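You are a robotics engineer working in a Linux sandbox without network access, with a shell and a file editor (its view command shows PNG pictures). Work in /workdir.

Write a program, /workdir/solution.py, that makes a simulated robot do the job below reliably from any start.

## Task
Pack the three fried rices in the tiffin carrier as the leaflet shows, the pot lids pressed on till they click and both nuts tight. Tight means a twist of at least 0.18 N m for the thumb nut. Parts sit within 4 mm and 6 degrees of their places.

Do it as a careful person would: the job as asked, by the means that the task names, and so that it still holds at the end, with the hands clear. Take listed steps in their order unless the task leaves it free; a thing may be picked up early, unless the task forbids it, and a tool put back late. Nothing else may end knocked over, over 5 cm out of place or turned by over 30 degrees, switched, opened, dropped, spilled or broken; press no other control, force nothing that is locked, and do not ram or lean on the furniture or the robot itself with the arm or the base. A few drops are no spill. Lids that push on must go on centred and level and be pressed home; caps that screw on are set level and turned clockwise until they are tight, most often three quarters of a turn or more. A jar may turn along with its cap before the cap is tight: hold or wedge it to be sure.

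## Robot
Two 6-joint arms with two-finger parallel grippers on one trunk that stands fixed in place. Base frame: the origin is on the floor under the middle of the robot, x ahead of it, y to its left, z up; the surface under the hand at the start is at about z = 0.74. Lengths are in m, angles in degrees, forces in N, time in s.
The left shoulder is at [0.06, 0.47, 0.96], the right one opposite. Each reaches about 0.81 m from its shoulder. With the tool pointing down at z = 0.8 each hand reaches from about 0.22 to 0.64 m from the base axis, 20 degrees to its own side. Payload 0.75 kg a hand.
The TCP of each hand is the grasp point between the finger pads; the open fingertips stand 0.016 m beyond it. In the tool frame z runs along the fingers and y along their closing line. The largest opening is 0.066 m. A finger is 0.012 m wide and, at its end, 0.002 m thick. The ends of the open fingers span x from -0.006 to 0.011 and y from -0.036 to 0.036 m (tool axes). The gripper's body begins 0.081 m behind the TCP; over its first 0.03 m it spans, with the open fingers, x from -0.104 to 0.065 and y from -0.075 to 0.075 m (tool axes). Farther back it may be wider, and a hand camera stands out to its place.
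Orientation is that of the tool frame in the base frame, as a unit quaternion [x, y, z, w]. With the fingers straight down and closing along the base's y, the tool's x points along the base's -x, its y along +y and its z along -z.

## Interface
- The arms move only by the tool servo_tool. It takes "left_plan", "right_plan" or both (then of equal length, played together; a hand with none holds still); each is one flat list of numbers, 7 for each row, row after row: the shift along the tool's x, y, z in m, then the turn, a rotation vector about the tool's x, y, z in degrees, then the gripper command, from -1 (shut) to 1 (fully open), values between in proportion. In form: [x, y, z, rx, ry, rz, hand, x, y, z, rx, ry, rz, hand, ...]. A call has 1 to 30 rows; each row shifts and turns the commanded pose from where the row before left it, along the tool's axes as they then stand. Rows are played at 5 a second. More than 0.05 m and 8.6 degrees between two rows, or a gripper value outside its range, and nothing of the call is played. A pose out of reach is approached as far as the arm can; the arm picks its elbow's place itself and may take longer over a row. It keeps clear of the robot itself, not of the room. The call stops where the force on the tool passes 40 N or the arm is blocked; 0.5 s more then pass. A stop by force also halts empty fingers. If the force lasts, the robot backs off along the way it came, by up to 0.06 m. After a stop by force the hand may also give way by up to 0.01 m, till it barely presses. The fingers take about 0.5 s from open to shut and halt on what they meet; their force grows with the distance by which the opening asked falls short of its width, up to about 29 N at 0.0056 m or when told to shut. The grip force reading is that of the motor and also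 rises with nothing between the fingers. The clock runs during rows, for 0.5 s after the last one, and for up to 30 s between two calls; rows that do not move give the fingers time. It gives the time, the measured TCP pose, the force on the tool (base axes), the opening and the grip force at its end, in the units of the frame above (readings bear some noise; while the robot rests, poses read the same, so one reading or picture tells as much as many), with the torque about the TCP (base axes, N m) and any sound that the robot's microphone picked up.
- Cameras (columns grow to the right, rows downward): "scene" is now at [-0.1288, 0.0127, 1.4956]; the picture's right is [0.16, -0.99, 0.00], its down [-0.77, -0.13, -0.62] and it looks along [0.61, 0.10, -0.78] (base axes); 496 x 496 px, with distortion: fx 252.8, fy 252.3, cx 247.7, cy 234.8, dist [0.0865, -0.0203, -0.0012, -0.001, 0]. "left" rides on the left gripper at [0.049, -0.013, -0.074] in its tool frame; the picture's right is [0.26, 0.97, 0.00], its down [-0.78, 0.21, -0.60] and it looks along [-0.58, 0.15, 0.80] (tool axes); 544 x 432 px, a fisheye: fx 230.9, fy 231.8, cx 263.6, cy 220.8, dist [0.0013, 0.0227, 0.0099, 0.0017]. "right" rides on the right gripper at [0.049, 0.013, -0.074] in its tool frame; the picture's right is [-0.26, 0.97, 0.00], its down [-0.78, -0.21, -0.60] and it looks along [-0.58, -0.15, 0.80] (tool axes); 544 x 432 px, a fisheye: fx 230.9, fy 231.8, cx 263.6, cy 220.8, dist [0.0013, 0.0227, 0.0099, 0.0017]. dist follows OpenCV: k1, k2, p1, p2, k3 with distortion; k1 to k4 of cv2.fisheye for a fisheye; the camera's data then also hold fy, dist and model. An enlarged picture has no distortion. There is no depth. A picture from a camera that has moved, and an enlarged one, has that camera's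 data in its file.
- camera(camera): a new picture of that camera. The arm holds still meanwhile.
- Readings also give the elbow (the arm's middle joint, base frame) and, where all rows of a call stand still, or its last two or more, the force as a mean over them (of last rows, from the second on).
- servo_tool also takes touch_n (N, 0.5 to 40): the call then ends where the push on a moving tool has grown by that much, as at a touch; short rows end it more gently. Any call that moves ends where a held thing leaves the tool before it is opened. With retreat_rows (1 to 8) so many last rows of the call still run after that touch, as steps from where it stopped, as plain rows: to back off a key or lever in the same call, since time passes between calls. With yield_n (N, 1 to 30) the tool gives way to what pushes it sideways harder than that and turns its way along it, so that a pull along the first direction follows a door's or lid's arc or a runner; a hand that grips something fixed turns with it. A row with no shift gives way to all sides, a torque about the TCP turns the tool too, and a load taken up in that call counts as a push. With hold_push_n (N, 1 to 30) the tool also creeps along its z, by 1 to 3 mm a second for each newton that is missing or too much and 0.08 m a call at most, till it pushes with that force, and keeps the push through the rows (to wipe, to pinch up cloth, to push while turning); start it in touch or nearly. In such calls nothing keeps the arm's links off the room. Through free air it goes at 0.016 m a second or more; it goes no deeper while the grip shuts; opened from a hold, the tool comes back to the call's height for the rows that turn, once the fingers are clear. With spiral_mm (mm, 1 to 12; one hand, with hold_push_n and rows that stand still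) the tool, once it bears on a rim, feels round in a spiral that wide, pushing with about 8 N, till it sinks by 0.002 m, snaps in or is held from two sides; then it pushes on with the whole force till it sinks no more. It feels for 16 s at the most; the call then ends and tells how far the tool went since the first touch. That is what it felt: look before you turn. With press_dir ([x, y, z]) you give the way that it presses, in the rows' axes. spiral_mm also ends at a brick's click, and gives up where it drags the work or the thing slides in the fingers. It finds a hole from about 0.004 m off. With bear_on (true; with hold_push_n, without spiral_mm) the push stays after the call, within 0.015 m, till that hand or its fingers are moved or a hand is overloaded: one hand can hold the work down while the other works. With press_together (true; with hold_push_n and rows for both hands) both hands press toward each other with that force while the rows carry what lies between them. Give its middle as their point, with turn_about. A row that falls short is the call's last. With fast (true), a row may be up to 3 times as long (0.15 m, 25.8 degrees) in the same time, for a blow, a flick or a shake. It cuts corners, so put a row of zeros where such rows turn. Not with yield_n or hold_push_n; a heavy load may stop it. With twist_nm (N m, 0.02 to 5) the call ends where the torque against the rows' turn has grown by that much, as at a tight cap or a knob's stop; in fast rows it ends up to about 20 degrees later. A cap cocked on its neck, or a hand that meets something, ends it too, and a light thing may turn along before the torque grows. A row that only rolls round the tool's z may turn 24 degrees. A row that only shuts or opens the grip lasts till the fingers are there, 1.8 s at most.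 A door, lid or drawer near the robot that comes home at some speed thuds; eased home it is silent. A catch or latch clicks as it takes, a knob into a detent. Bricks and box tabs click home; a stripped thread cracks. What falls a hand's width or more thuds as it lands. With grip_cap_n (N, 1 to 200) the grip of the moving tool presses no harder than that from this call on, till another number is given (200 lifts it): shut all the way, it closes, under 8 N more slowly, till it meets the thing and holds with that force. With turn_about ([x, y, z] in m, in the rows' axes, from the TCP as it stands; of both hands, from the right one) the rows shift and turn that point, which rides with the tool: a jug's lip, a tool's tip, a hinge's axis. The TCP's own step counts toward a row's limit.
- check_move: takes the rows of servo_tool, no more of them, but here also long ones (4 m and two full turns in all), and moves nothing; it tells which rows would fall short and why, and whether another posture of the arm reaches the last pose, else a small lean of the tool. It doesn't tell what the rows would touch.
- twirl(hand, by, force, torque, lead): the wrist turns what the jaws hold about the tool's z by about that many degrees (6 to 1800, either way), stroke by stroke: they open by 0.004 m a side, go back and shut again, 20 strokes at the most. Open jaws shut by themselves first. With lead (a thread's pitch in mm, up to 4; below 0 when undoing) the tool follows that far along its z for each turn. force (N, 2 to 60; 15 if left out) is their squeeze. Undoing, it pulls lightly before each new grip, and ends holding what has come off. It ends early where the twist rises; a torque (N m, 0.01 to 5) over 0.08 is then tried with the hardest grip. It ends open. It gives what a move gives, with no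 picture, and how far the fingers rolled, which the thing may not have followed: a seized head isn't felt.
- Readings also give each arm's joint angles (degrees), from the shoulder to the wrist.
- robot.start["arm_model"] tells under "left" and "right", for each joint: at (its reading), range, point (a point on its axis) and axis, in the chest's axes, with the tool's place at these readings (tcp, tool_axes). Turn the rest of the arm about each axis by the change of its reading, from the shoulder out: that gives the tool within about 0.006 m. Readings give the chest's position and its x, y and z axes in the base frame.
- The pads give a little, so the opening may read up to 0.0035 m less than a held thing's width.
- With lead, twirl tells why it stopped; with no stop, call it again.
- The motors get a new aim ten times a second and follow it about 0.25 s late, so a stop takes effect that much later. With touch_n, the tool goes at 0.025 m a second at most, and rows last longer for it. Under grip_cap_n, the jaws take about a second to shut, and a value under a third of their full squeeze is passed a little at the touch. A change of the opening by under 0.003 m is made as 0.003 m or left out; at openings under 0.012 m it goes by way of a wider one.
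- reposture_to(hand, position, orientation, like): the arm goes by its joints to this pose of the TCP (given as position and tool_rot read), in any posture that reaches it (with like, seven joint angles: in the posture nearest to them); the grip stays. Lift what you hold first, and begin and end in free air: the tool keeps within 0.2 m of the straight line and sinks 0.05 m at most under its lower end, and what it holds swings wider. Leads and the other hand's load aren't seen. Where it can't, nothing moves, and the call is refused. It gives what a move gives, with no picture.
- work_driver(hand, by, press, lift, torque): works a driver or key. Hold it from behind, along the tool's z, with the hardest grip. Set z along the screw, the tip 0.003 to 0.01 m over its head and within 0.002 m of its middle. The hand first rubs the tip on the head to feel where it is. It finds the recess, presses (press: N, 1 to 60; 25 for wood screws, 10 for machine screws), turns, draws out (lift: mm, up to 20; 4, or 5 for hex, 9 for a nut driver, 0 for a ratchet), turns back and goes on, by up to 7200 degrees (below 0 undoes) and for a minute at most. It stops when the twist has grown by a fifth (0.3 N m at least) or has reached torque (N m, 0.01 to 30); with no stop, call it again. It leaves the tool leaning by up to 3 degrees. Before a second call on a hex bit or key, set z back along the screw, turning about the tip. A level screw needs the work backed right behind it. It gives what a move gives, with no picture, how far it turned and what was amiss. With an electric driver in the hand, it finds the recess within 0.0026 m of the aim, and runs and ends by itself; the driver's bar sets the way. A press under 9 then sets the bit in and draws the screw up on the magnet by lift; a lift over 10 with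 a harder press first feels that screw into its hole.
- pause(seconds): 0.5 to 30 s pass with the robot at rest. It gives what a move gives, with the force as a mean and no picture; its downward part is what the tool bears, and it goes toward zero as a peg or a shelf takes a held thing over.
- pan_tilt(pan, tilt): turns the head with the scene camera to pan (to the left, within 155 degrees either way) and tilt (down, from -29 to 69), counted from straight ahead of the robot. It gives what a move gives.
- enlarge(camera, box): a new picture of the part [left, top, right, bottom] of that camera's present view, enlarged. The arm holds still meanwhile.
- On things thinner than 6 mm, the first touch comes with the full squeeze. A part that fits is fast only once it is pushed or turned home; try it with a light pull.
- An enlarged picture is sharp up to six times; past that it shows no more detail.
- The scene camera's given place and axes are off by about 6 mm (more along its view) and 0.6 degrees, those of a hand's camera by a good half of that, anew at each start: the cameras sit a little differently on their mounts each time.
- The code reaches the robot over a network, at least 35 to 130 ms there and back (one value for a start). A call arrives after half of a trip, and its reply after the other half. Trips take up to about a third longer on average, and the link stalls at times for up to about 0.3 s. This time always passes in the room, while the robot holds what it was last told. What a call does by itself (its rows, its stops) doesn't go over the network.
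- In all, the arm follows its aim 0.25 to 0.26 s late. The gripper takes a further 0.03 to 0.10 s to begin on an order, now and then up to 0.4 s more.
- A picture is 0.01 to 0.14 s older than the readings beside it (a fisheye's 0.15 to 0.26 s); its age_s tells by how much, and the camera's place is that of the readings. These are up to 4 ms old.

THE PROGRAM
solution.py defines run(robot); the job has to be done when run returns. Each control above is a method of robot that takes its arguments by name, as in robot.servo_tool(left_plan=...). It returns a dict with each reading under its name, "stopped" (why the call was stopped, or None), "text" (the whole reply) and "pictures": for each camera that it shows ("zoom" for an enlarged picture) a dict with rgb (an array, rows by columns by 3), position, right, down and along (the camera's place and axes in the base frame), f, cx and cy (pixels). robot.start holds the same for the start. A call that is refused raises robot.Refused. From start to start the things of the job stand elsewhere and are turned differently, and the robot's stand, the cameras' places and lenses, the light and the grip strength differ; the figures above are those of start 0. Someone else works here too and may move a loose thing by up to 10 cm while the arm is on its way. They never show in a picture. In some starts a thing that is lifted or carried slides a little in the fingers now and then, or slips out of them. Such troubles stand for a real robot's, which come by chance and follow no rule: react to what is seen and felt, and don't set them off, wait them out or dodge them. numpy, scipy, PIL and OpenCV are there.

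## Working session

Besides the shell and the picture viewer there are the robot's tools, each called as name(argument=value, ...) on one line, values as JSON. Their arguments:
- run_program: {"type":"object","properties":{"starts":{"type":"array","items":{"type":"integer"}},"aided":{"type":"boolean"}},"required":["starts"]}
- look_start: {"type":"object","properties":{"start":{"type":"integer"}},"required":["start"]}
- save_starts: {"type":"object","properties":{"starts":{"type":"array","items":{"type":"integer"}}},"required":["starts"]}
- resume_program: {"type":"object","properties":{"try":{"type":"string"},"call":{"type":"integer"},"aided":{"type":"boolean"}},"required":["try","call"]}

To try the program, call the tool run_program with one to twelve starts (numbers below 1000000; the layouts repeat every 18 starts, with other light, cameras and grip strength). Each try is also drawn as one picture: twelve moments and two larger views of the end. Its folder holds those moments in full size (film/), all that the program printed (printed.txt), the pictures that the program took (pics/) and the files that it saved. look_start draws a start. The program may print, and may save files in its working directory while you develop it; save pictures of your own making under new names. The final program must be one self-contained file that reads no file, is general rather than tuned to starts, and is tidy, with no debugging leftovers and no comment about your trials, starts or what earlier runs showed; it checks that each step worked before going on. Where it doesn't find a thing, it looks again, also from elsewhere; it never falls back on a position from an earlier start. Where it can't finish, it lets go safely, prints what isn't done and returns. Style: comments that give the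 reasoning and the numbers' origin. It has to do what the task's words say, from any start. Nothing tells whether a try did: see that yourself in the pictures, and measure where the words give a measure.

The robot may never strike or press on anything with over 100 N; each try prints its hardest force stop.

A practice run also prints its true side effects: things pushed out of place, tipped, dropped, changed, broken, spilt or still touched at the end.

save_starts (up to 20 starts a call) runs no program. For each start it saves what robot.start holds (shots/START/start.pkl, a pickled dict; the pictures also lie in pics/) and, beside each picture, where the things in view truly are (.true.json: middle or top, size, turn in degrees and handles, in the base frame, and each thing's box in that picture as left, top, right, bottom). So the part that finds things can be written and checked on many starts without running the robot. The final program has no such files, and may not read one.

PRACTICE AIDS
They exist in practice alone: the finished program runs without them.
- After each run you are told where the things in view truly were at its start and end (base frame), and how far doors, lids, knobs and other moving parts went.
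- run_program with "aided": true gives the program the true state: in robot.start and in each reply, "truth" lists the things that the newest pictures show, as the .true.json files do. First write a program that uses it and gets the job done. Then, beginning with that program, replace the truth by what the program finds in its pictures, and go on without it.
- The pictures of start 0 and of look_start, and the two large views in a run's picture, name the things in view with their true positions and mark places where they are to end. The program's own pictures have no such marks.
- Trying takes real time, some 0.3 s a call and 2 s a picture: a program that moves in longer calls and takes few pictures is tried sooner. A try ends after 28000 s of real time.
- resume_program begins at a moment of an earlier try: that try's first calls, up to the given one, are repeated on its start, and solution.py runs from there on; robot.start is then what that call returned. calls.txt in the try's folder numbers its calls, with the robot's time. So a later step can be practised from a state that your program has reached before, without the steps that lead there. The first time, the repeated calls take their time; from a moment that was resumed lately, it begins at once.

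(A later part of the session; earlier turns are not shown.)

run_program(starts=[37,38,40,42,43,45,48,51,59,147])

```text
start 37: the program ran to its end; ended at 2221 s after 800 calls; force stops 0; side effects: none; picture: runs/014_start37/film.png
truly, at the start (base frame, m): red tier middle [0.526, 0.403, 0.774], turned 176.0 degrees; red garnish pot middle [0.346, 0.176, 0.766], turned 47.0 degrees; yellow tier middle [0.399, -0.27, 0.774], turned -90.0 degrees; yellow garnish pot middle [0.219, 0.176, 0.762], turned -85.0 degrees; green tier middle [0.28, 0.343, 0.774], turned -132.0 degrees; green garnish pot middle [0.475, 0.166, 0.766], turned -170.0 degrees; carrier lid middle [0.304, -0.135, 0.764], turned -90.0 degrees; carrier handle middle [0.474, -0.12, 0.771], turned 0.0 degrees; travel chopstick middle [0.539, -0.225, 0.839], turned -90.0 degrees; travel chopstick middle [0.539, -0.275, 0.839], turned -90.0 degrees; bamboo rice paddle middle [0.537, -0.325, 0.824], turned -90.0 degrees; pot lid middle [0.279, 0.115, 0.754], turned -90.0 degrees; pot lid middle [0.279, 0.047, 0.754], turned -90.0 degrees; pot lid middle [0.309, -0.012, 0.754], turned -13.0 degrees; thumb nut middle [0.243, -0.35, 0.756], turned 142.0 degrees; thumb nut middle [0.297, -0.372, 0.756], turned -146.0 degrees
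truly, at the end (base frame, m): red tier middle [0.415, 0.003, 0.778], turned 92.0 degrees; yellow tier middle [0.416, 0.002, 0.824], turned -88.0 degrees; green tier middle [0.416, 0.003, 0.87], turned 92.0 degrees; carrier lid middle [0.416, 0.003, 0.904], turned -161.0 degrees; carrier handle middle [0.415, 0.002, 0.942], turned -88.0 degrees; travel chopstick middle [0.539, -0.226, 0.839], turned -90.0 degrees; travel chopstick middle [0.539, -0.276, 0.839], turned -90.0 degrees; bamboo rice paddle middle [0.537, -0.326, 0.824], turned -90.0 degrees; thumb nut middle [0.463, 0.059, 0.762], turned 26.0 degrees; thumb nut middle [0.392, 0.091, 0.759], turned -150.0 degrees; fire extinguisher middle [0.051, 0.709, 0.759], turned 0.0 degrees
7 troubles; Not done: the left nut, the right nut, t ; real 5980 cpu 983 MB 234

start 38: the program ran to its end; ended at 1078 s after 560 calls; force stops 0; side effects: none; picture: runs/014_start38/film.png
truly, at the start (base frame, m): red tier middle [0.575, 0.349, 0.774], turned -95.0 degrees; red garnish pot middle [0.573, 0.161, 0.766], turned -14.0 degrees; yellow tier middle [0.449, -0.27, 0.774], turned -90.0 degrees; yellow garnish pot middle [0.306, 0.173, 0.766], turned -169.0 degrees; green tier middle [0.361, 0.356, 0.774], turned 9.0 degrees; green garnish pot middle [0.39, 0.1, 0.766], turned 48.0 degrees; carrier lid middle [0.354, -0.135, 0.764], turned -90.0 degrees; carrier handle middle [0.524, -0.12, 0.771], turned 0.0 degrees; travel chopstick middle [0.589, -0.225, 0.839], turned -90.0 degrees; travel chopstick middle [0.589, -0.275, 0.839], turned -90.0 degrees; bamboo rice paddle middle [0.587, -0.325, 0.824], turned -90.0 degrees; pot lid middle [0.329, 0.115, 0.754], turned -90.0 degrees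; pot lid middle [0.294, 0.02, 0.754], turned -93.0 degrees; pot lid middle [0.375, -0.016, 0.754], turned -56.0 degrees; thumb nut middle [0.335, -0.235, 0.756], turned 37.0 degrees; thumb nut middle [0.276, -0.33, 0.751], turned -57.0 degrees
truly, at the end (base frame, m): red tier middle [0.41, 0.008, 0.778], turned -90.0 degrees; yellow tier middle [0.411, 0.008, 0.824], turned -90.0 degrees; green tier middle [0.411, 0.008, 0.87], turned -90.0 degrees; carrier lid middle [0.41, 0.008, 0.904], turned -136.0 degrees; carrier handle middle [0.41, 0.008, 0.942], turned 90.0 degrees; travel chopstick middle [0.589, -0.226, 0.839], turned -90.0 degrees; travel chopstick middle [0.589, -0.276, 0.839], turned -90.0 degrees; bamboo rice paddle middle [0.587, -0.326, 0.824], turned -90.0 degrees; thumb nut middle [0.504, 0.064, 0.763], turned 107.0 degrees; thumb nut middle [0.276, -0.33, 0.751], turned -55.0 degrees; fire extinguisher middle [0.101, 0.709, 0.759], turned 0.0 degrees
7 troubles; Not done: the left nut, the right nut, t ; real 3371 cpu 351 MB 233

start 40: the program ran to its end; ended at 1782 s after 857 calls; force stops 0; side effects: none; picture: runs/014_start40/film.png
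truly, at the start (base frame, m): red tier middle [0.49, 0.41, 0.774], turned -5.0 degrees; red garnish pot middle [0.369, 0.244, 0.766], turned 11.0 degrees; yellow tier middle [0.399, -0.22, 0.774], turned -90.0 degrees; yellow garnish pot middle [0.272, 0.202, 0.766], turned 118.0 degrees; green tier middle [0.274, 0.405, 0.774], turned -60.0 degrees; green garnish pot middle [0.455, 0.261, 0.766], turned -176.0 degrees; carrier lid middle [0.304, -0.085, 0.764], turned -90.0 degrees; carrier handle middle [0.474, -0.07, 0.771], turned 0.0 degrees; travel chopstick middle [0.539, -0.175, 0.839], turned -90.0 degrees; travel chopstick middle [0.539, -0.225, 0.839], turned -90.0 degrees; bamboo rice paddle middle [0.537, -0.275, 0.824], turned -90.0 degrees; pot lid middle [0.536, 0.281, 0.754], turned -165.0 degrees; pot lid middle [0.327, 0.076, 0.754], turned 78.0 degrees; pot lid middle [0.248, 0.033, 0.754], turned -16.0 degrees; thumb nut middle [0.242, -0.213, 0.756], turned -27.0 degrees; thumb nut middle [0.227, -0.288, 0.752], turned 25.0 degrees
truly, at the end (base frame, m): red tier middle [0.419, 0.012, 0.778], turned -81.0 degrees; yellow tier middle [0.42, 0.012, 0.824], turned -81.0 degrees; green tier middle [0.42, 0.012, 0.87], turned 99.0 degrees; carrier lid middle [0.42, 0.013, 0.904], turned -21.0 degrees; carrier handle middle [0.42, 0.012, 0.942], turned -81.0 degrees; travel chopstick middle [0.539, -0.176, 0.839], turned -90.0 degrees; travel chopstick middle [0.539, -0.226, 0.839], turned -90.0 degrees; bamboo rice paddle middle [0.538, -0.276, 0.824], turned -90.0 degrees; thumb nut middle [0.413, 0.088, 0.939], turned -95.0 degrees; thumb nut middle [0.226, -0.289, 0.751], turned 21.0 degrees
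8 troubles; Not done: the left nut, the right nut, t ; real 5512 cpu 588 MB 231

start 42: the program ran to its end; ended at 2479 s after 826 calls; force stops 0; side effects: none; picture: runs/014_start42/film.png
truly, at the start (base frame, m): red tier middle [0.559, 0.425, 0.774], turned 55.0 degrees; red garnish pot middle [0.404, 0.19, 0.766], turned -90.0 degrees; yellow tier middle [0.449, -0.27, 0.774], turned -90.0 degrees; yellow garnish pot middle [0.321, 0.207, 0.766], turned -90.0 degrees; green tier middle [0.369, 0.33, 0.774], turned -90.0 degrees; green garnish pot middle [0.491, 0.158, 0.766], turned 85.0 degrees; carrier lid middle [0.354, -0.135, 0.764], turned -90.0 degrees; carrier handle middle [0.524, -0.12, 0.771], turned 0.0 degrees; travel chopstick middle [0.589, -0.225, 0.839], turned -90.0 degrees; travel chopstick middle [0.589, -0.275, 0.839], turned -90.0 degrees; bamboo rice paddle middle [0.587, -0.325, 0.824], turned -90.0 degrees; pot lid middle [0.602, 0.168, 0.754], turned 141.0 degrees; pot lid middle [0.393, -0.007, 0.754], turned -90.0 degrees; pot lid middle [0.335, -0.247, 0.754], turned -60.0 degrees; thumb nut middle [0.346, -0.372, 0.756], turned -5.0 degrees; thumb nut middle [0.294, -0.348, 0.756], turned -136.0 degrees
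truly, at the end (base frame, m): red tier middle [0.398, 0.018, 0.778], turned -80.0 degrees; yellow tier middle [0.399, 0.019, 0.824], turned -80.0 degrees; green tier middle [0.4, 0.019, 0.87], turned -80.0 degrees; carrier lid middle [0.4, 0.019, 0.904], turned -129.0 degrees; carrier handle middle [0.399, 0.017, 0.942], turned 100.0 degrees; travel chopstick middle [0.589, -0.226, 0.839], turned -90.0 degrees; travel chopstick middle [0.589, -0.276, 0.839], turned -90.0 degrees; bamboo rice paddle middle [0.587, -0.326, 0.824], turned -90.0 degrees; thumb nut middle [0.428, 0.081, 0.766], turned 168.0 degrees; fire extinguisher middle [0.101, 0.709, 0.759], turned 0.0 degrees
8 troubles; Not done: the left nut, the right nut, t ; real 6630 cpu 1353 MB 239

start 43: the program ran to its end; ended at 732 s after 346 calls; force stops 0; side effects: none; picture: runs/014_start43/film.png
truly, at the start (base frame, m): red tier middle [0.568, 0.372, 0.774], turned 60.0 degrees; red garnish pot middle [0.417, 0.169, 0.766], turned -96.0 degrees; yellow tier middle [0.449, -0.27, 0.774], turned -90.0 degrees; yellow garnish pot middle [0.293, 0.194, 0.766], turned -150.0 degrees; green tier middle [0.369, 0.33, 0.774], turned -90.0 degrees; green garnish pot middle [0.563, 0.163, 0.766], turned -5.0 degrees; carrier lid middle [0.354, -0.135, 0.764], turned -90.0 degrees; carrier handle middle [0.524, -0.12, 0.771], turned 0.0 degrees; travel chopstick middle [0.589, -0.225, 0.839], turned -90.0 degrees; travel chopstick middle [0.589, -0.275, 0.839], turned -90.0 degrees; bamboo rice paddle middle [0.587, -0.325, 0.824], turned -90.0 degrees; pot lid middle [0.358, 0.165, 0.754], turned 163.0 degrees; pot lid middle [0.36, 0.019, 0.754], turned 31.0 degrees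; pot lid middle [0.281, -0.02, 0.753], turned 102.0 degrees; thumb nut middle [0.327, -0.389, 0.749], turned 119.0 degrees; thumb nut middle [0.554, -0.347, 0.756], turned -71.0 degrees
truly, at the end (base frame, m): red tier middle [0.38, 0.023, 0.778], turned 90.0 degrees; yellow tier middle [0.38, 0.023, 0.824], turned -90.0 degrees; yellow garnish pot middle [0.381, 0.022, 0.822], turned -119.0 degrees; green tier middle [0.369, 0.33, 0.774], turned -90.0 degrees; green garnish pot middle [0.563, 0.163, 0.766], turned -5.0 degrees; carrier lid middle [0.354, -0.135, 0.764], turned -90.0 degrees; carrier handle middle [0.524, -0.12, 0.771], turned 0.0 degrees; travel chopstick middle [0.589, -0.225, 0.839], turned -90.0 degrees; travel chopstick middle [0.589, -0.275, 0.839], turned -90.0 degrees; bamboo rice paddle middle [0.587, -0.325, 0.824], turned -90.0 degrees; pot lid middle [0.495, 0.189, 0.754], turned 47.0 degrees; pot lid middle [0.281, -0.02, 0.753], turned 103.0 degrees; thumb nut middle [0.327, -0.389, 0.749], turned 119.0 degrees; thumb nut middle [0.554, -0.347, 0.756], turned -71.0 degrees; fire extinguisher middle [0.101, 0.709, 0.759], turned 0.0 degrees
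7 troubles; Not done: the yellow pot's lid, the gree ; real 2150 cpu 272 MB 217

start 45: the program ran to its end; ended at 1297 s after 673 calls; force stops 1, the hardest at 40 N; side effects: none; picture: runs/014_start45/film.png
truly, at the start (base frame, m): red tier middle [0.623, 0.349, 0.774], turned -2.0 degrees; red garnish pot middle [0.454, 0.19, 0.766], turned -90.0 degrees; yellow tier middle [0.499, -0.27, 0.774], turned -90.0 degrees; yellow garnish pot middle [0.517, 0.222, 0.766], turned 123.0 degrees; green tier middle [0.408, 0.399, 0.774], turned 98.0 degrees; green garnish pot middle [0.568, 0.157, 0.766], turned -3.0 degrees; carrier lid middle [0.404, -0.135, 0.764], turned -90.0 degrees; carrier handle middle [0.574, -0.12, 0.771], turned 0.0 degrees; travel chopstick middle [0.639, -0.225, 0.839], turned -90.0 degrees; travel chopstick middle [0.639, -0.275, 0.839], turned -90.0 degrees; bamboo rice paddle middle [0.637, -0.325, 0.824], turned -90.0 degrees; pot lid middle [0.327, 0.125, 0.752], turned 92.0 degrees; pot lid middle [0.432, 0.074, 0.754], turned 107.0 degrees; pot lid middle [0.367, 0.064, 0.754], turned -166.0 degrees; thumb nut middle [0.334, -0.386, 0.752], turned 29.0 degrees; thumb nut middle [0.407, -0.368, 0.756], turned -93.0 degrees
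truly, at the end (base frame, m): red tier middle [0.423, 0.023, 0.778], turned 106.0 degrees; yellow tier middle [0.423, 0.025, 0.824], turned -75.0 degrees; green tier middle [0.423, 0.025, 0.87], turned 105.0 degrees; carrier lid middle [0.424, 0.025, 0.904], turned -40.0 degrees; carrier handle middle [0.423, 0.023, 0.942], turned 105.0 degrees; travel chopstick middle [0.639, -0.226, 0.839], turned -90.0 degrees; travel chopstick middle [0.639, -0.276, 0.839], turned -90.0 degrees; bamboo rice paddle middle [0.637, -0.326, 0.824], turned -90.0 degrees; thumb nut middle [0.476, 0.164, 0.756], turned 99.0 degrees; thumb nut middle [0.407, -0.368, 0.756], turned -93.0 degrees; tiffin carrier frame middle [0.436, 0.028, 0.843], turned -75.0 degrees; tiffin carrier board middle [0.504, 0.029, 0.767], turned -90.0 degrees; tiffin carrier leaflet middle [0.821, 0.012, 0.873], turned -92.0 degrees
10 troubles; Not done: the left nut, the right nut, t ; real 4069 cpu 374 MB 229

start 48: the program ran to its end; ended at 1274 s after 578 calls; force stops 0; side effects: none; picture: runs/014_start48/film.png
truly, at the start (base frame, m): red tier middle [0.489, 0.38, 0.774], turned -90.0 degrees; red garnish pot middle [0.347, 0.224, 0.766], turned 66.0 degrees; yellow tier middle [0.399, -0.22, 0.774], turned -90.0 degrees; yellow garnish pot middle [0.336, 0.103, 0.766], turned 64.0 degrees; green tier middle [0.301, 0.403, 0.774], turned 65.0 degrees; green garnish pot middle [0.511, 0.252, 0.766], turned -101.0 degrees; carrier lid middle [0.304, -0.085, 0.764], turned -90.0 degrees; carrier handle middle [0.491, -0.201, 0.771], turned 88.0 degrees; travel chopstick middle [0.539, -0.175, 0.839], turned -90.0 degrees; travel chopstick middle [0.539, -0.225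, 0.839], turned -90.0 degrees; bamboo rice paddle middle [0.537, -0.275, 0.824], turned -90.0 degrees; pot lid middle [0.258, 0.233, 0.754], turned 52.0 degrees; pot lid middle [0.25, 0.15, 0.754], turned -115.0 degrees; pot lid middle [0.23, 0.032, 0.753], turned -85.0 degrees; thumb nut middle [0.225, -0.187, 0.751], turned 117.0 degrees; thumb nut middle [0.235, -0.246, 0.756], turned 166.0 degrees
truly, at the end (base frame, m): red tier middle [0.408, 0.015, 0.778], turned -86.0 degrees; yellow tier middle [0.408, 0.015, 0.824], turned -86.0 degrees; green tier middle [0.408, 0.015, 0.87], turned -86.0 degrees; carrier lid middle [0.408, 0.016, 0.904], turned -27.0 degrees; carrier handle middle [0.408, 0.015, 0.942], turned -86.0 degrees; travel chopstick middle [0.539, -0.175, 0.839], turned -90.0 degrees; travel chopstick middle [0.539, -0.225, 0.839], turned -90.0 degrees; bamboo rice paddle middle [0.537, -0.275, 0.824], turned -90.0 degrees; thumb nut middle [0.451, 0.073, 0.763], turned -42.0 degrees; thumb nut middle [0.235, -0.246, 0.756], turned 166.0 degrees
7 troubles; Not done: the left nut, the right nut, t ; real 3728 cpu 457 MB 226

start 51: the program ran to its end; ended at 3445 s after 1050 calls; force stops 0; side effects: none; picture: runs/014_start51/film.png
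truly, at the start (base frame, m): red tier middle [0.561, 0.468, 0.774], turned 28.0 degrees; red garnish pot middle [0.564, 0.267, 0.766], turned -16.0 degrees; yellow tier middle [0.449, -0.17, 0.774], turned -90.0 degrees; yellow garnish pot middle [0.364, 0.333, 0.766], turned 74.0 degrees; green tier middle [0.345, 0.495, 0.774], turned 80.0 degrees; green garnish pot middle [0.479, 0.29, 0.766], turned -90.0 degrees; carrier lid middle [0.354, -0.035, 0.764], turned -90.0 degrees; carrier handle middle [0.524, -0.02, 0.771], turned 0.0 degrees; travel chopstick middle [0.589, -0.125, 0.839], turned -90.0 degrees; travel chopstick middle [0.589, -0.175, 0.839], turned -90.0 degrees; bamboo rice paddle middle [0.587, -0.225, 0.824], turned -90.0 degrees; pot lid middle [0.288, 0.213, 0.754], turned -11.0 degrees; pot lid middle [0.366, 0.179, 0.754], turned 17.0 degrees; pot lid middle [0.329, 0.079, 0.754], turned -90.0 degrees; thumb nut middle [0.354, -0.205, 0.756], turned 74.0 degrees; thumb nut middle [0.318, -0.256, 0.756], turned 104.0 degrees
truly, at the end (base frame, m): red tier middle [0.402, 0.04, 0.778], turned 77.0 degrees; yellow tier middle [0.402, 0.039, 0.824], turned -103.0 degrees; green tier middle [0.402, 0.039, 0.87], turned -103.0 degrees; carrier lid middle [0.402, 0.039, 0.904], turned -176.0 degrees; carrier handle middle [0.402, 0.039, 0.942], turned -103.0 degrees; travel chopstick middle [0.59, -0.126, 0.839], turned -90.0 degrees; travel chopstick middle [0.59, -0.176, 0.839], turned -90.0 degrees; bamboo rice paddle middle [0.588, -0.226, 0.824], turned -90.0 degrees; thumb nut middle [0.675, 0.009, 0.747], turned 63.0 degrees; thumb nut middle [0.42, 0.113, 0.931], turned -54.0 degrees
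9 troubles; Not done: the right nut, the first chops ; real 8479 cpu 1563 MB 240

start 59: the program ran to its end; ended at 309 s after 75 calls; force stops 0; side effects: none; picture: runs/014_start59/film.png
truly, at the start (base frame, m): red tier middle [0.636, 0.334, 0.773], turned -4.0 degrees; red garnish pot middle [0.536, 0.162, 0.766], turned -43.0 degrees; yellow tier middle [0.449, -0.27, 0.774], turned -90.0 degrees; yellow garnish pot middle [0.348, 0.135, 0.766], turned -67.0 degrees; green tier middle [0.431, 0.331, 0.774], turned -77.0 degrees; green garnish pot middle [0.411, 0.164, 0.766], turned -166.0 degrees; carrier lid middle [0.354, -0.135, 0.764], turned -90.0 degrees; carrier handle middle [0.524, -0.12, 0.771], turned 0.0 degrees; travel chopstick middle [0.589, -0.225, 0.839], turned -90.0 degrees; travel chopstick middle [0.589, -0.275, 0.839], turned -90.0 degrees; bamboo rice paddle middle [0.587, -0.325, 0.824], turned -90.0 degrees; pot lid middle [0.285, 0.046, 0.754], turned -4.0 degrees; pot lid middle [0.352, 0.047, 0.754], turned -75.0 degrees; pot lid middle [0.329, -0.021, 0.754], turned -90.0 degrees; thumb nut middle [0.313, -0.334, 0.756], turned -160.0 degrees; tiffin carrier board middle [0.454, 0.03, 0.767], turned -90.0 degrees
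truly, at the end (base frame, m): red tier middle [0.636, 0.334, 0.773], turned -4.0 degrees; red garnish pot middle [0.536, 0.162, 0.766], turned -43.0 degrees; yellow tier middle [0.449, -0.27, 0.774], turned -90.0 degrees; yellow garnish pot middle [0.348, 0.135, 0.766], turned -67.0 degrees; green tier middle [0.431, 0.331, 0.774], turned -77.0 degrees; green garnish pot middle [0.411, 0.164, 0.766], turned -166.0 degrees; carrier lid middle [0.354, -0.135, 0.764], turned -90.0 degrees; carrier handle middle [0.524, -0.12, 0.771], turned 0.0 degrees; travel chopstick middle [0.589, -0.225, 0.839], turned -90.0 degrees; travel chopstick middle [0.589, -0.275, 0.839], turned -90.0 degrees; bamboo rice paddle middle [0.587, -0.325, 0.824], turned -90.0 degrees; pot lid middle [0.285, 0.046, 0.754], turned -4.0 degrees; pot lid middle [0.352, 0.047, 0.754], turned -75.0 degrees; pot lid middle [0.329, -0.021, 0.754], turned -90.0 degrees; thumb nut middle [0.313, -0.334, 0.756], turned -160.0 degrees; fire extinguisher middle [0.101, 0.709, 0.759], turned 0.0 degrees
7 troubles; Not done: bringing the frame within reac ; real 1955 cpu 1059 MB 233

start 147: the program ran to its end; ended at 1268 s after 721 calls; force stops 0; side effects: none; picture: runs/014_start147/film.png
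truly, at the start (base frame, m): red tier middle [0.531, 0.365, 0.774], turned 57.0 degrees; red garnish pot middle [0.354, 0.19, 0.766], turned -90.0 degrees; yellow tier middle [0.399, -0.27, 0.774], turned -90.0 degrees; yellow garnish pot middle [0.39, 0.321, 0.766], turned 83.0 degrees; green tier middle [0.264, 0.353, 0.774], turned 71.0 degrees; green garnish pot middle [0.518, 0.176, 0.766], turned -112.0 degrees; carrier lid middle [0.304, -0.135, 0.764], turned -90.0 degrees; carrier handle middle [0.493, -0.1, 0.771], turned 179.0 degrees; travel chopstick middle [0.539, -0.225, 0.839], turned -90.0 degrees; travel chopstick middle [0.539, -0.275, 0.839], turned -90.0 degrees; bamboo rice paddle middle [0.537, -0.325, 0.824], turned -90.0 degrees; pot lid middle [0.314, 0.12, 0.754], turned 47.0 degrees; pot lid middle [0.279, 0.047, 0.754], turned -90.0 degrees; pot lid middle [0.279, -0.021, 0.754], turned -90.0 degrees; thumb nut middle [0.297, -0.35, 0.756], turned -2.0 degrees; tiffin carrier frame middle [0.458, 0.03, 0.843], turned -90.0 degrees
truly, at the end (base frame, m): red tier middle [0.397, 0.01, 0.778], turned 92.0 degrees; yellow tier middle [0.397, 0.01, 0.824], turned -88.0 degrees; green tier middle [0.397, 0.01, 0.87], turned -88.0 degrees; carrier lid middle [0.397, 0.01, 0.904], turned -151.0 degrees; carrier handle middle [0.398, 0.009, 0.942], turned 92.0 degrees; travel chopstick middle [0.539, -0.225, 0.839], turned -90.0 degrees; travel chopstick middle [0.539, -0.275, 0.839], turned -90.0 degrees; bamboo rice paddle middle [0.537, -0.325, 0.824], turned -90.0 degrees; thumb nut middle [0.395, 0.086, 0.931], turned 70.0 degrees; fire extinguisher middle [0.051, 0.709, 0.759], turned 0.0 degrees
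9 troubles; Not done: the right nut, the first chops ; real 4097 cpu 342 MB 226
```

```bash
cd /workdir; ls; wc -l src/*.py dev/*.py; ls runs | tail -30
```

```text
dev
lay.py
mont.py
old
pics
runs
shots
solution.py
src
start0
tmp
    10 src/00_head.py
   105 src/10_geometry.py
   135 src/20_shapes.py
   196 src/25_parts.py
   274 src/30_vision.py
   139 src/40_finding.py
   212 src/50_arm.py
   288 src/60_cell.py
   155 src/65_survey.py
   212 src/70_handling.py
   485 src/80_job.py
    37 dev/bundle.py
    23 dev/d0.py
    17 dev/d1.py
    16 dev/d2.py
     9 dev/d3.py
    64 dev/dims.py
    30 dev/dims2.py
    58 dev/e3.py
    54 dev/e4.py
     8 dev/ed.py
     3 dev/env.py
    40 dev/err.py
    10 dev/f1.py
    29 dev/f2.py
    35 dev/f3.py
    47 dev/f4.py
    21 dev/fake.py
    23 dev/g1.py
   112 dev/h.py
    73 dev/h_old.py
    17 dev/id1.py
     6 dev/id2.py
    17 dev/id3.py
    11 dev/id4.py
     9 dev/id5.py
     9 dev/id6.py
    17 dev/id7.py
    63 dev/kin.py
    14 dev/names.py
    11 dev/plot.py
    24 dev/replay.py
    84 dev/shapes_param.py
     8 dev/t1.py
    17 dev/t2.py
     8 dev/t3.py
     9 dev/t4.py
    45 dev/t5.py
    14 dev/t6.py
    19 dev/t7.py
    10 dev/t8.py
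    11 dev/t9.py
    17 dev/top.py
    29 dev/util.py
    86 dev/x1.py
    48 dev/x2.py
    29 dev/x3.py
     1 dev/x4.py
    34 dev/x5.py
  3587 total
010_start25
010_start28
010_start31
010_start34
011_start21
011_start41
012_start21
012_start41
013_start129
013_start36
013_start37
013_start38
013_start40
013_start42
013_start43
013_start45
013_start47
013_start48
013_start51
013_start59
014_start147
014_start37
014_start38
014_start40
014_start42
014_start43
014_start45
014_start48
014_start51
014_start59
```

```bash
cd /workdir; cat dev/x5.py; cat dev/h.py; cat dev/lg.sh
```

```text
def start_nut(self, arm, seat):
    nut = arm.held;say('START_NUT',arm.name)
    seat = seat @ pose(R=rot_z(yaw_of(self.over_rod(seat, 0) @ arm.grip @ inv(self.frame.T @ seat))))
    def tool(height, aside=(0,0)):
        T=self.frame.T @ seat @ pose(UP * height * MM, rot_z(rad(45))) @ inv(arm.grip)
        return shifted(T,np.r_[aside,0]*MM)
    def where(tag):
        self.look(arm, self.frame, close=[(nut.p, 0.035)], loose=(2, 1.5),afar=[(apply(self.frame.T@seat,UP*0.0),.05)])
        e=(nut.p-(self.frame.T @ seat)[:3,3])/MM;say('  NUT',tag,e,'tilt',deg(rotvec((inv(G0)@arm.grip)[:3,:3])));return e
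    def kin(tag): say('  KIN',tag,(nut.p-(self.frame.T @ seat)[:3,3])/MM,'F',np.array(arm.reply[arm.name+'_contact_force']))
    self.travel(arm, tool(32));G0=arm.grip;where('far')
    trials=[('peck',(0,0)),('s4',(0,0)),('feel',(0,0)),('s4',(2,-1)),('s6',(-1,2.2)),('feel',(-2,-1)),('s3',(1,2))]
    for n,(method,aside) in enumerate(trials+[('s5',(0,0)),('feel',(0,0))]*3):
        say('TRIAL',method,aside)
        arm.settle(tool(19,aside), 0.8 * MM, [arm.grip[:3, 3]]);where('hover');arm.settle(tool(19,aside), 0.8 * MM, [arm.grip[:3, 3]])
        if method=='peck':
            for k in range(3):
                arm.line(tool(7,aside),0.004,free=False);kin('touch');e=where('touch')
                if e[2]<10.5: break
                aside=np.array(aside)-0.8*e[:2]
                if k<2: arm.line(tool(18,aside),.004)
        elif method=='feel':
            arm.line(tool(10,aside),0.004,free=False);kin('touch')
            a=np.linspace(0,1,25);arm.follow([tool(9,aside+(1+3*s)*heading(6*np.pi*s)[:2]) for s in a]+[tool(6)],free=False);kin('end');e=where('end')
        else:
            arm.line(tool(14,aside),0.004,free=False);kin('touch');t0=NOW[0]
            r=self.robot.servo_tool(**{arm.name+'_plan':[0,0,0,0,0,0,-1]*3},hold_push_n=6,spiral_mm=int(method[1]));arm.read(r);arm.aim=arm.fk(arm.q)
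            say('  TEXT',round(NOW[0]-t0,1),r['stopped'],{k:v for k,v in r.items() if k not in self.robot.start and k not in('text','pictures')},r['text'][:260].replace('\n',' | '));kin('end');e=where('end')
        ok=e[2]<10.8;say('RESULT',method,'OK' if ok else 'FAIL')
        if ok and n>=len(trials)-1:
            arm.held=None;return arm.set_fingers(NUT_OPEN)
        arm.line(raised(arm.T,.013),.005)
    raise Trouble("the nut does not go on its rod")
Job.start_nut=start_nut
# ======== dev harness
import pickle,time,traceback,base64,os,sys
from PIL import Image
np.set_printoptions(precision=1,suppress=True,linewidth=170)
KIND={'tier':'tier','pot':'pot','pot lid':'cap','carrier lid':'lid','carrier handle':'handle','thumb nut':'nut','chopstick':'stick','paddle':'paddle'}
def truth_world(c,truth):
    th=[]
    for t in truth:
        k=KIND.get(t['name']) or KIND.get(t['name'].split()[-1])
        if k:
            T=pose([*t['centre'][:2],.749 if t['tilt']<3 else t['foot_top_z'][0]],rot_z(rad(t['yaw']+90) if k in('tier','handle') else 0))
            th.append(Thing(k,T,colour=t['name'].split()[0] if k in('tier','pot') else None));th[-1].tilt=t['tilt'];th[-1].level=t['tilt']<3 and k not in CUTLERY
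    lid=[t for t in th if t.kind=='lid'][0].p
    B=np.array([lid[0]+.1,lid[1]+.165,.749])
    for t in th:
        if t.tilt>3 and t.kind not in CUTLERY:
            d=t.p-B;out=unit([np.sign(d[0]),0,0] if abs(d[0])-.17>abs(d[1])-.41 else [0,np.sign(d[1]),0]);z=t.p[2];m=t.middle
            t.T=pose(t.p,rot(cross(UP,out)*rad(t.tilt))@t.T[:3,:3]);t.T[:2,3]+=(m-t.middle)[:2];t.T[2,3]+=z-t.cloud[:,2].min()
    c.things=th+[Thing('board',pose(B)),Thing('frame',pose(B+[.04,0,0]))];c.carrier=[c.things[-1]];c.set_board(c.things[-2]);c.missing=[]
LOG=[];NPIC=[0];T0=time.time();OUT=open('log.txt','w',buffering=1);ROBOT=[None];NOW=[0]
_print=print
def say(*a): _print(f'[{NOW[0]:.0f}]',*a,file=OUT)
LUT=(255*(np.arange(256)/255)**.75).astype(np.uint8)
def overlay(fit,name):
    ims=[]
    for v,o,uv,n,J in fit.linearise():
        im=cv2.resize(LUT[v.rgb],None,fx=1.3,fy=1.3,interpolation=cv2.INTER_CUBIC)
        for u in ((uv+.5)*1.3).astype(int):
            if 0<=u[1]<im.shape[0] and 0<=u[0]<im.shape[1]: im[u[1],u[0]]=(0,255,255)
        ims.append(im)
    if ims:
        h=max(i.shape[0] for i in ims);Image.fromarray(np.hstack([np.pad(i,((0,h-i.shape[0]),(0,0),(0,0))) for i in ims])).save(name,quality=90)
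def rel(A,B):
    D=inv(A)@B;return f"{D[:3,3]*1e3} {deg(rotvec(D[:3,:3]))}"
_look=Cell.look
def look(self,arm,*targets,**k):
    T1=arm.T;g1=arm.anchor;P=[t.T for t in targets];t0=time.process_time();fit=_look(self,arm,*targets,**k);NPIC[0]+=1
    overlay(fit,f'L{NPIC[0]:03d}.jpg');e=twist_to(T1,arm.T)
    s=f"L{NPIC[0]} {arm.name[0]} sc{fit.score:.2f} d{e[:3]*1e3}{deg(e[3:])}"
    for t,p in zip(targets,P): s+=f" | {t} {fit.support.get(t,0):.2f}/{fit.seen.get(t,0)} {(t.p-p[:3,3])*1e3} y{deg(wrap(yaw_of(t.T)-yaw_of(p))):.1f} t{deg(tilt_of(t.T)):.1f}"
    if arm.held: s+=f" | held {fit.support.get(arm.held,0):.2f}/{fit.seen.get(arm.held,0)} {rel(g1,arm.grip)}{'' if g1 is arm.anchor else ' SLID'} @{apply(inv(self.carrier[0].T),arm.held.p)*1e3} t{deg(tilt_of(arm.held.T)):.1f}"
    say(s)
    LOG.append(('look',arm.name,arm.q,arm.T,arm.held and arm.held.kind,arm.errors,arm.mount,arm.width,[(t.kind,t.colour,t.T,t is arm.held,fit.support.get(t),fit.seen.get(t)) for t in self.things],NPIC[0]))
    return fit
Cell.look=look
_follow=Arm.follow
def follow(self,path,**k):
    r=_follow(self,path,**k);e=twist_to(path[-1],self.T)
    LOG.append(('move',self.name,self.q,e,len(path),k))
    say(f"   m {self.name[0]} n{len(path)} e{e[:3]*1e3}{deg(e[3:])} F{np.array(self.reply[self.name+'_contact_force'])} w{self.width:.1f}",'' if k.get('free',1) else 'touch',r or '')
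    return r
Arm.follow=follow
_read=Arm.read
def read(self,reply):
    _read(self,reply);NOW[0]=reply['time']
    if reply.get('heard'): say('   SOUND',reply['heard'])
    if reply.get('stopped'): say('   STOPPED',reply['stopped'])
Arm.read=read
def traced(cls,*names):
    def wrapf(f,n):
        def g(self,*a,**k):
            say(n.upper(),*[x.name if isinstance(x,Arm) else (x[:3,3]*1e3 if isinstance(x,np.ndarray) and x.shape==(4,4) else x) for x in a if not callable(x) and not isinstance(x,(list,Plan))])
            if n=='grab': say('   q',deg(a[0].ik(a[1].T@a[2])).round(),'lean',deg(tilt_of(-a[2])).round())
            return f(self,*a,**k)
        return g
    for n in names: setattr(cls,n,wrapf(getattr(cls,n),n))
traced(Job,'grab','set_aside','drag','fetch','insert','lower','let_go','check_seated','put_down','watch','start_nut','screw_down')
traced(Job,'free_hands','put_back','lose')
def scene_zoom(c,centre,r,name):
    v=View(c.robot.camera(camera='scene')['pictures']['scene']);z=c.close_up('scene',v,np.array(centre),r)
    if z is not None: Image.fromarray((255*(z.rgb/255.)**.7).astype(np.uint8)).save(name)
STOP=99;NSTEP=[0];NPANO=[0];TROUBLES=[]
def print(*a): say('PRINT',*a);TROUBLES.append(' '.join(map(str,a)))
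_pano=Survey.panorama
def panorama(self,*a):
    v=_pano(self,*a);NPANO[0]+=1;self.last_pano=v
    pickle.dump(dict(rgb=v.rgb.round().astype(np.uint8),f=v.f[0],cx=v.centre[0]+PIXEL_ORIGIN,cy=v.centre[1]+PIXEL_ORIGIN,**dict(zip(("right","down","along","position"),v.T[:3].T)),
        things=[(t.kind,t.colour,t.T,t.level,t in self.carrier) for t in self.things]),open(f'pano{NPANO[0]}.pkl','wb'))
    return v
Survey.panorama=panorama
_find=Finder.find
def find(self,thing,others,rests):
    r=_find(self,thing,others,rests)
    if r>0: say(f'   find {thing} {r:.2f} {thing.p*1e3} y{deg(yaw_of(thing.T)):.0f} t{deg(tilt_of(thing.T)):.0f}')
    return r
Finder.find=find
_survey=Survey.survey
def survey(self,*a):
    say('SURVEY',*a);t0=time.process_time()
    try: _survey(self,*a)
    finally:
        say(f'   cpu {time.process_time()-t0:.0f} missing',self.missing)
        if self.things and self.last_pano: f=Fit([self.last_pano],self.things,[]);f.pick(4);overlay(f,f'P{NPANO[0]}.jpg');self.last_pano=None
Survey.survey=survey
_attempt=Job.attempt
def attempt(self,name,step):
    if NSTEP[0]>STOP: return True
    pickle.dump(LOG,open('log.pkl','wb'));say('STEP',NSTEP[0],name);NSTEP[0]+=1;ROBOT[0]=self
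    return _attempt(self,name,step)
Job.attempt=attempt
_tighten=Job.tighten
def tighten(arm):
    tw=[];_roll=arm.roll
    def roll(*a,**k):
        r=_roll(*a,**k);tw.append(round(arm.twist,2));return r
    arm.roll=roll;r=_tighten(arm);del arm.roll;say('TIGHTEN',r,tw);return r
Job.tighten=staticmethod(tighten)
_run=run
def run(robot):
    try: _run(robot);scene_zoom(ROBOT[0],ROBOT[0].frame.p+.1*UP,.17,'end.jpg')
    except Exception: say(traceback.format_exc()[-1500:]);_print(traceback.format_exc()[-150:])
    pickle.dump(LOG,open('log.pkl','wb'));_print(len(TROUBLES)-1,'troubles;',TROUBLES[-1][:40] if TROUBLES else '','; real',round(time.time()-T0),'cpu',round(time.process_time()),'MB',__import__('resource').getrusage(0).ru_maxrss//1024)
#!/bin/bash
# lg.sh run_start step [m]
f=/workdir/runs/$(echo $1 | sed 's/_/_start/')/log.txt
awk -v s="$2" '/STEP /{on=($3==s)} on' $f | { if [ -z "$3" ]; then grep -v '    m [lr] '; else cat; fi; } | sed -e 's/  */ /g' -e 's/\[ /[/g' -e 's/ \]/]/g' | cut -c1-${W:-200}
```

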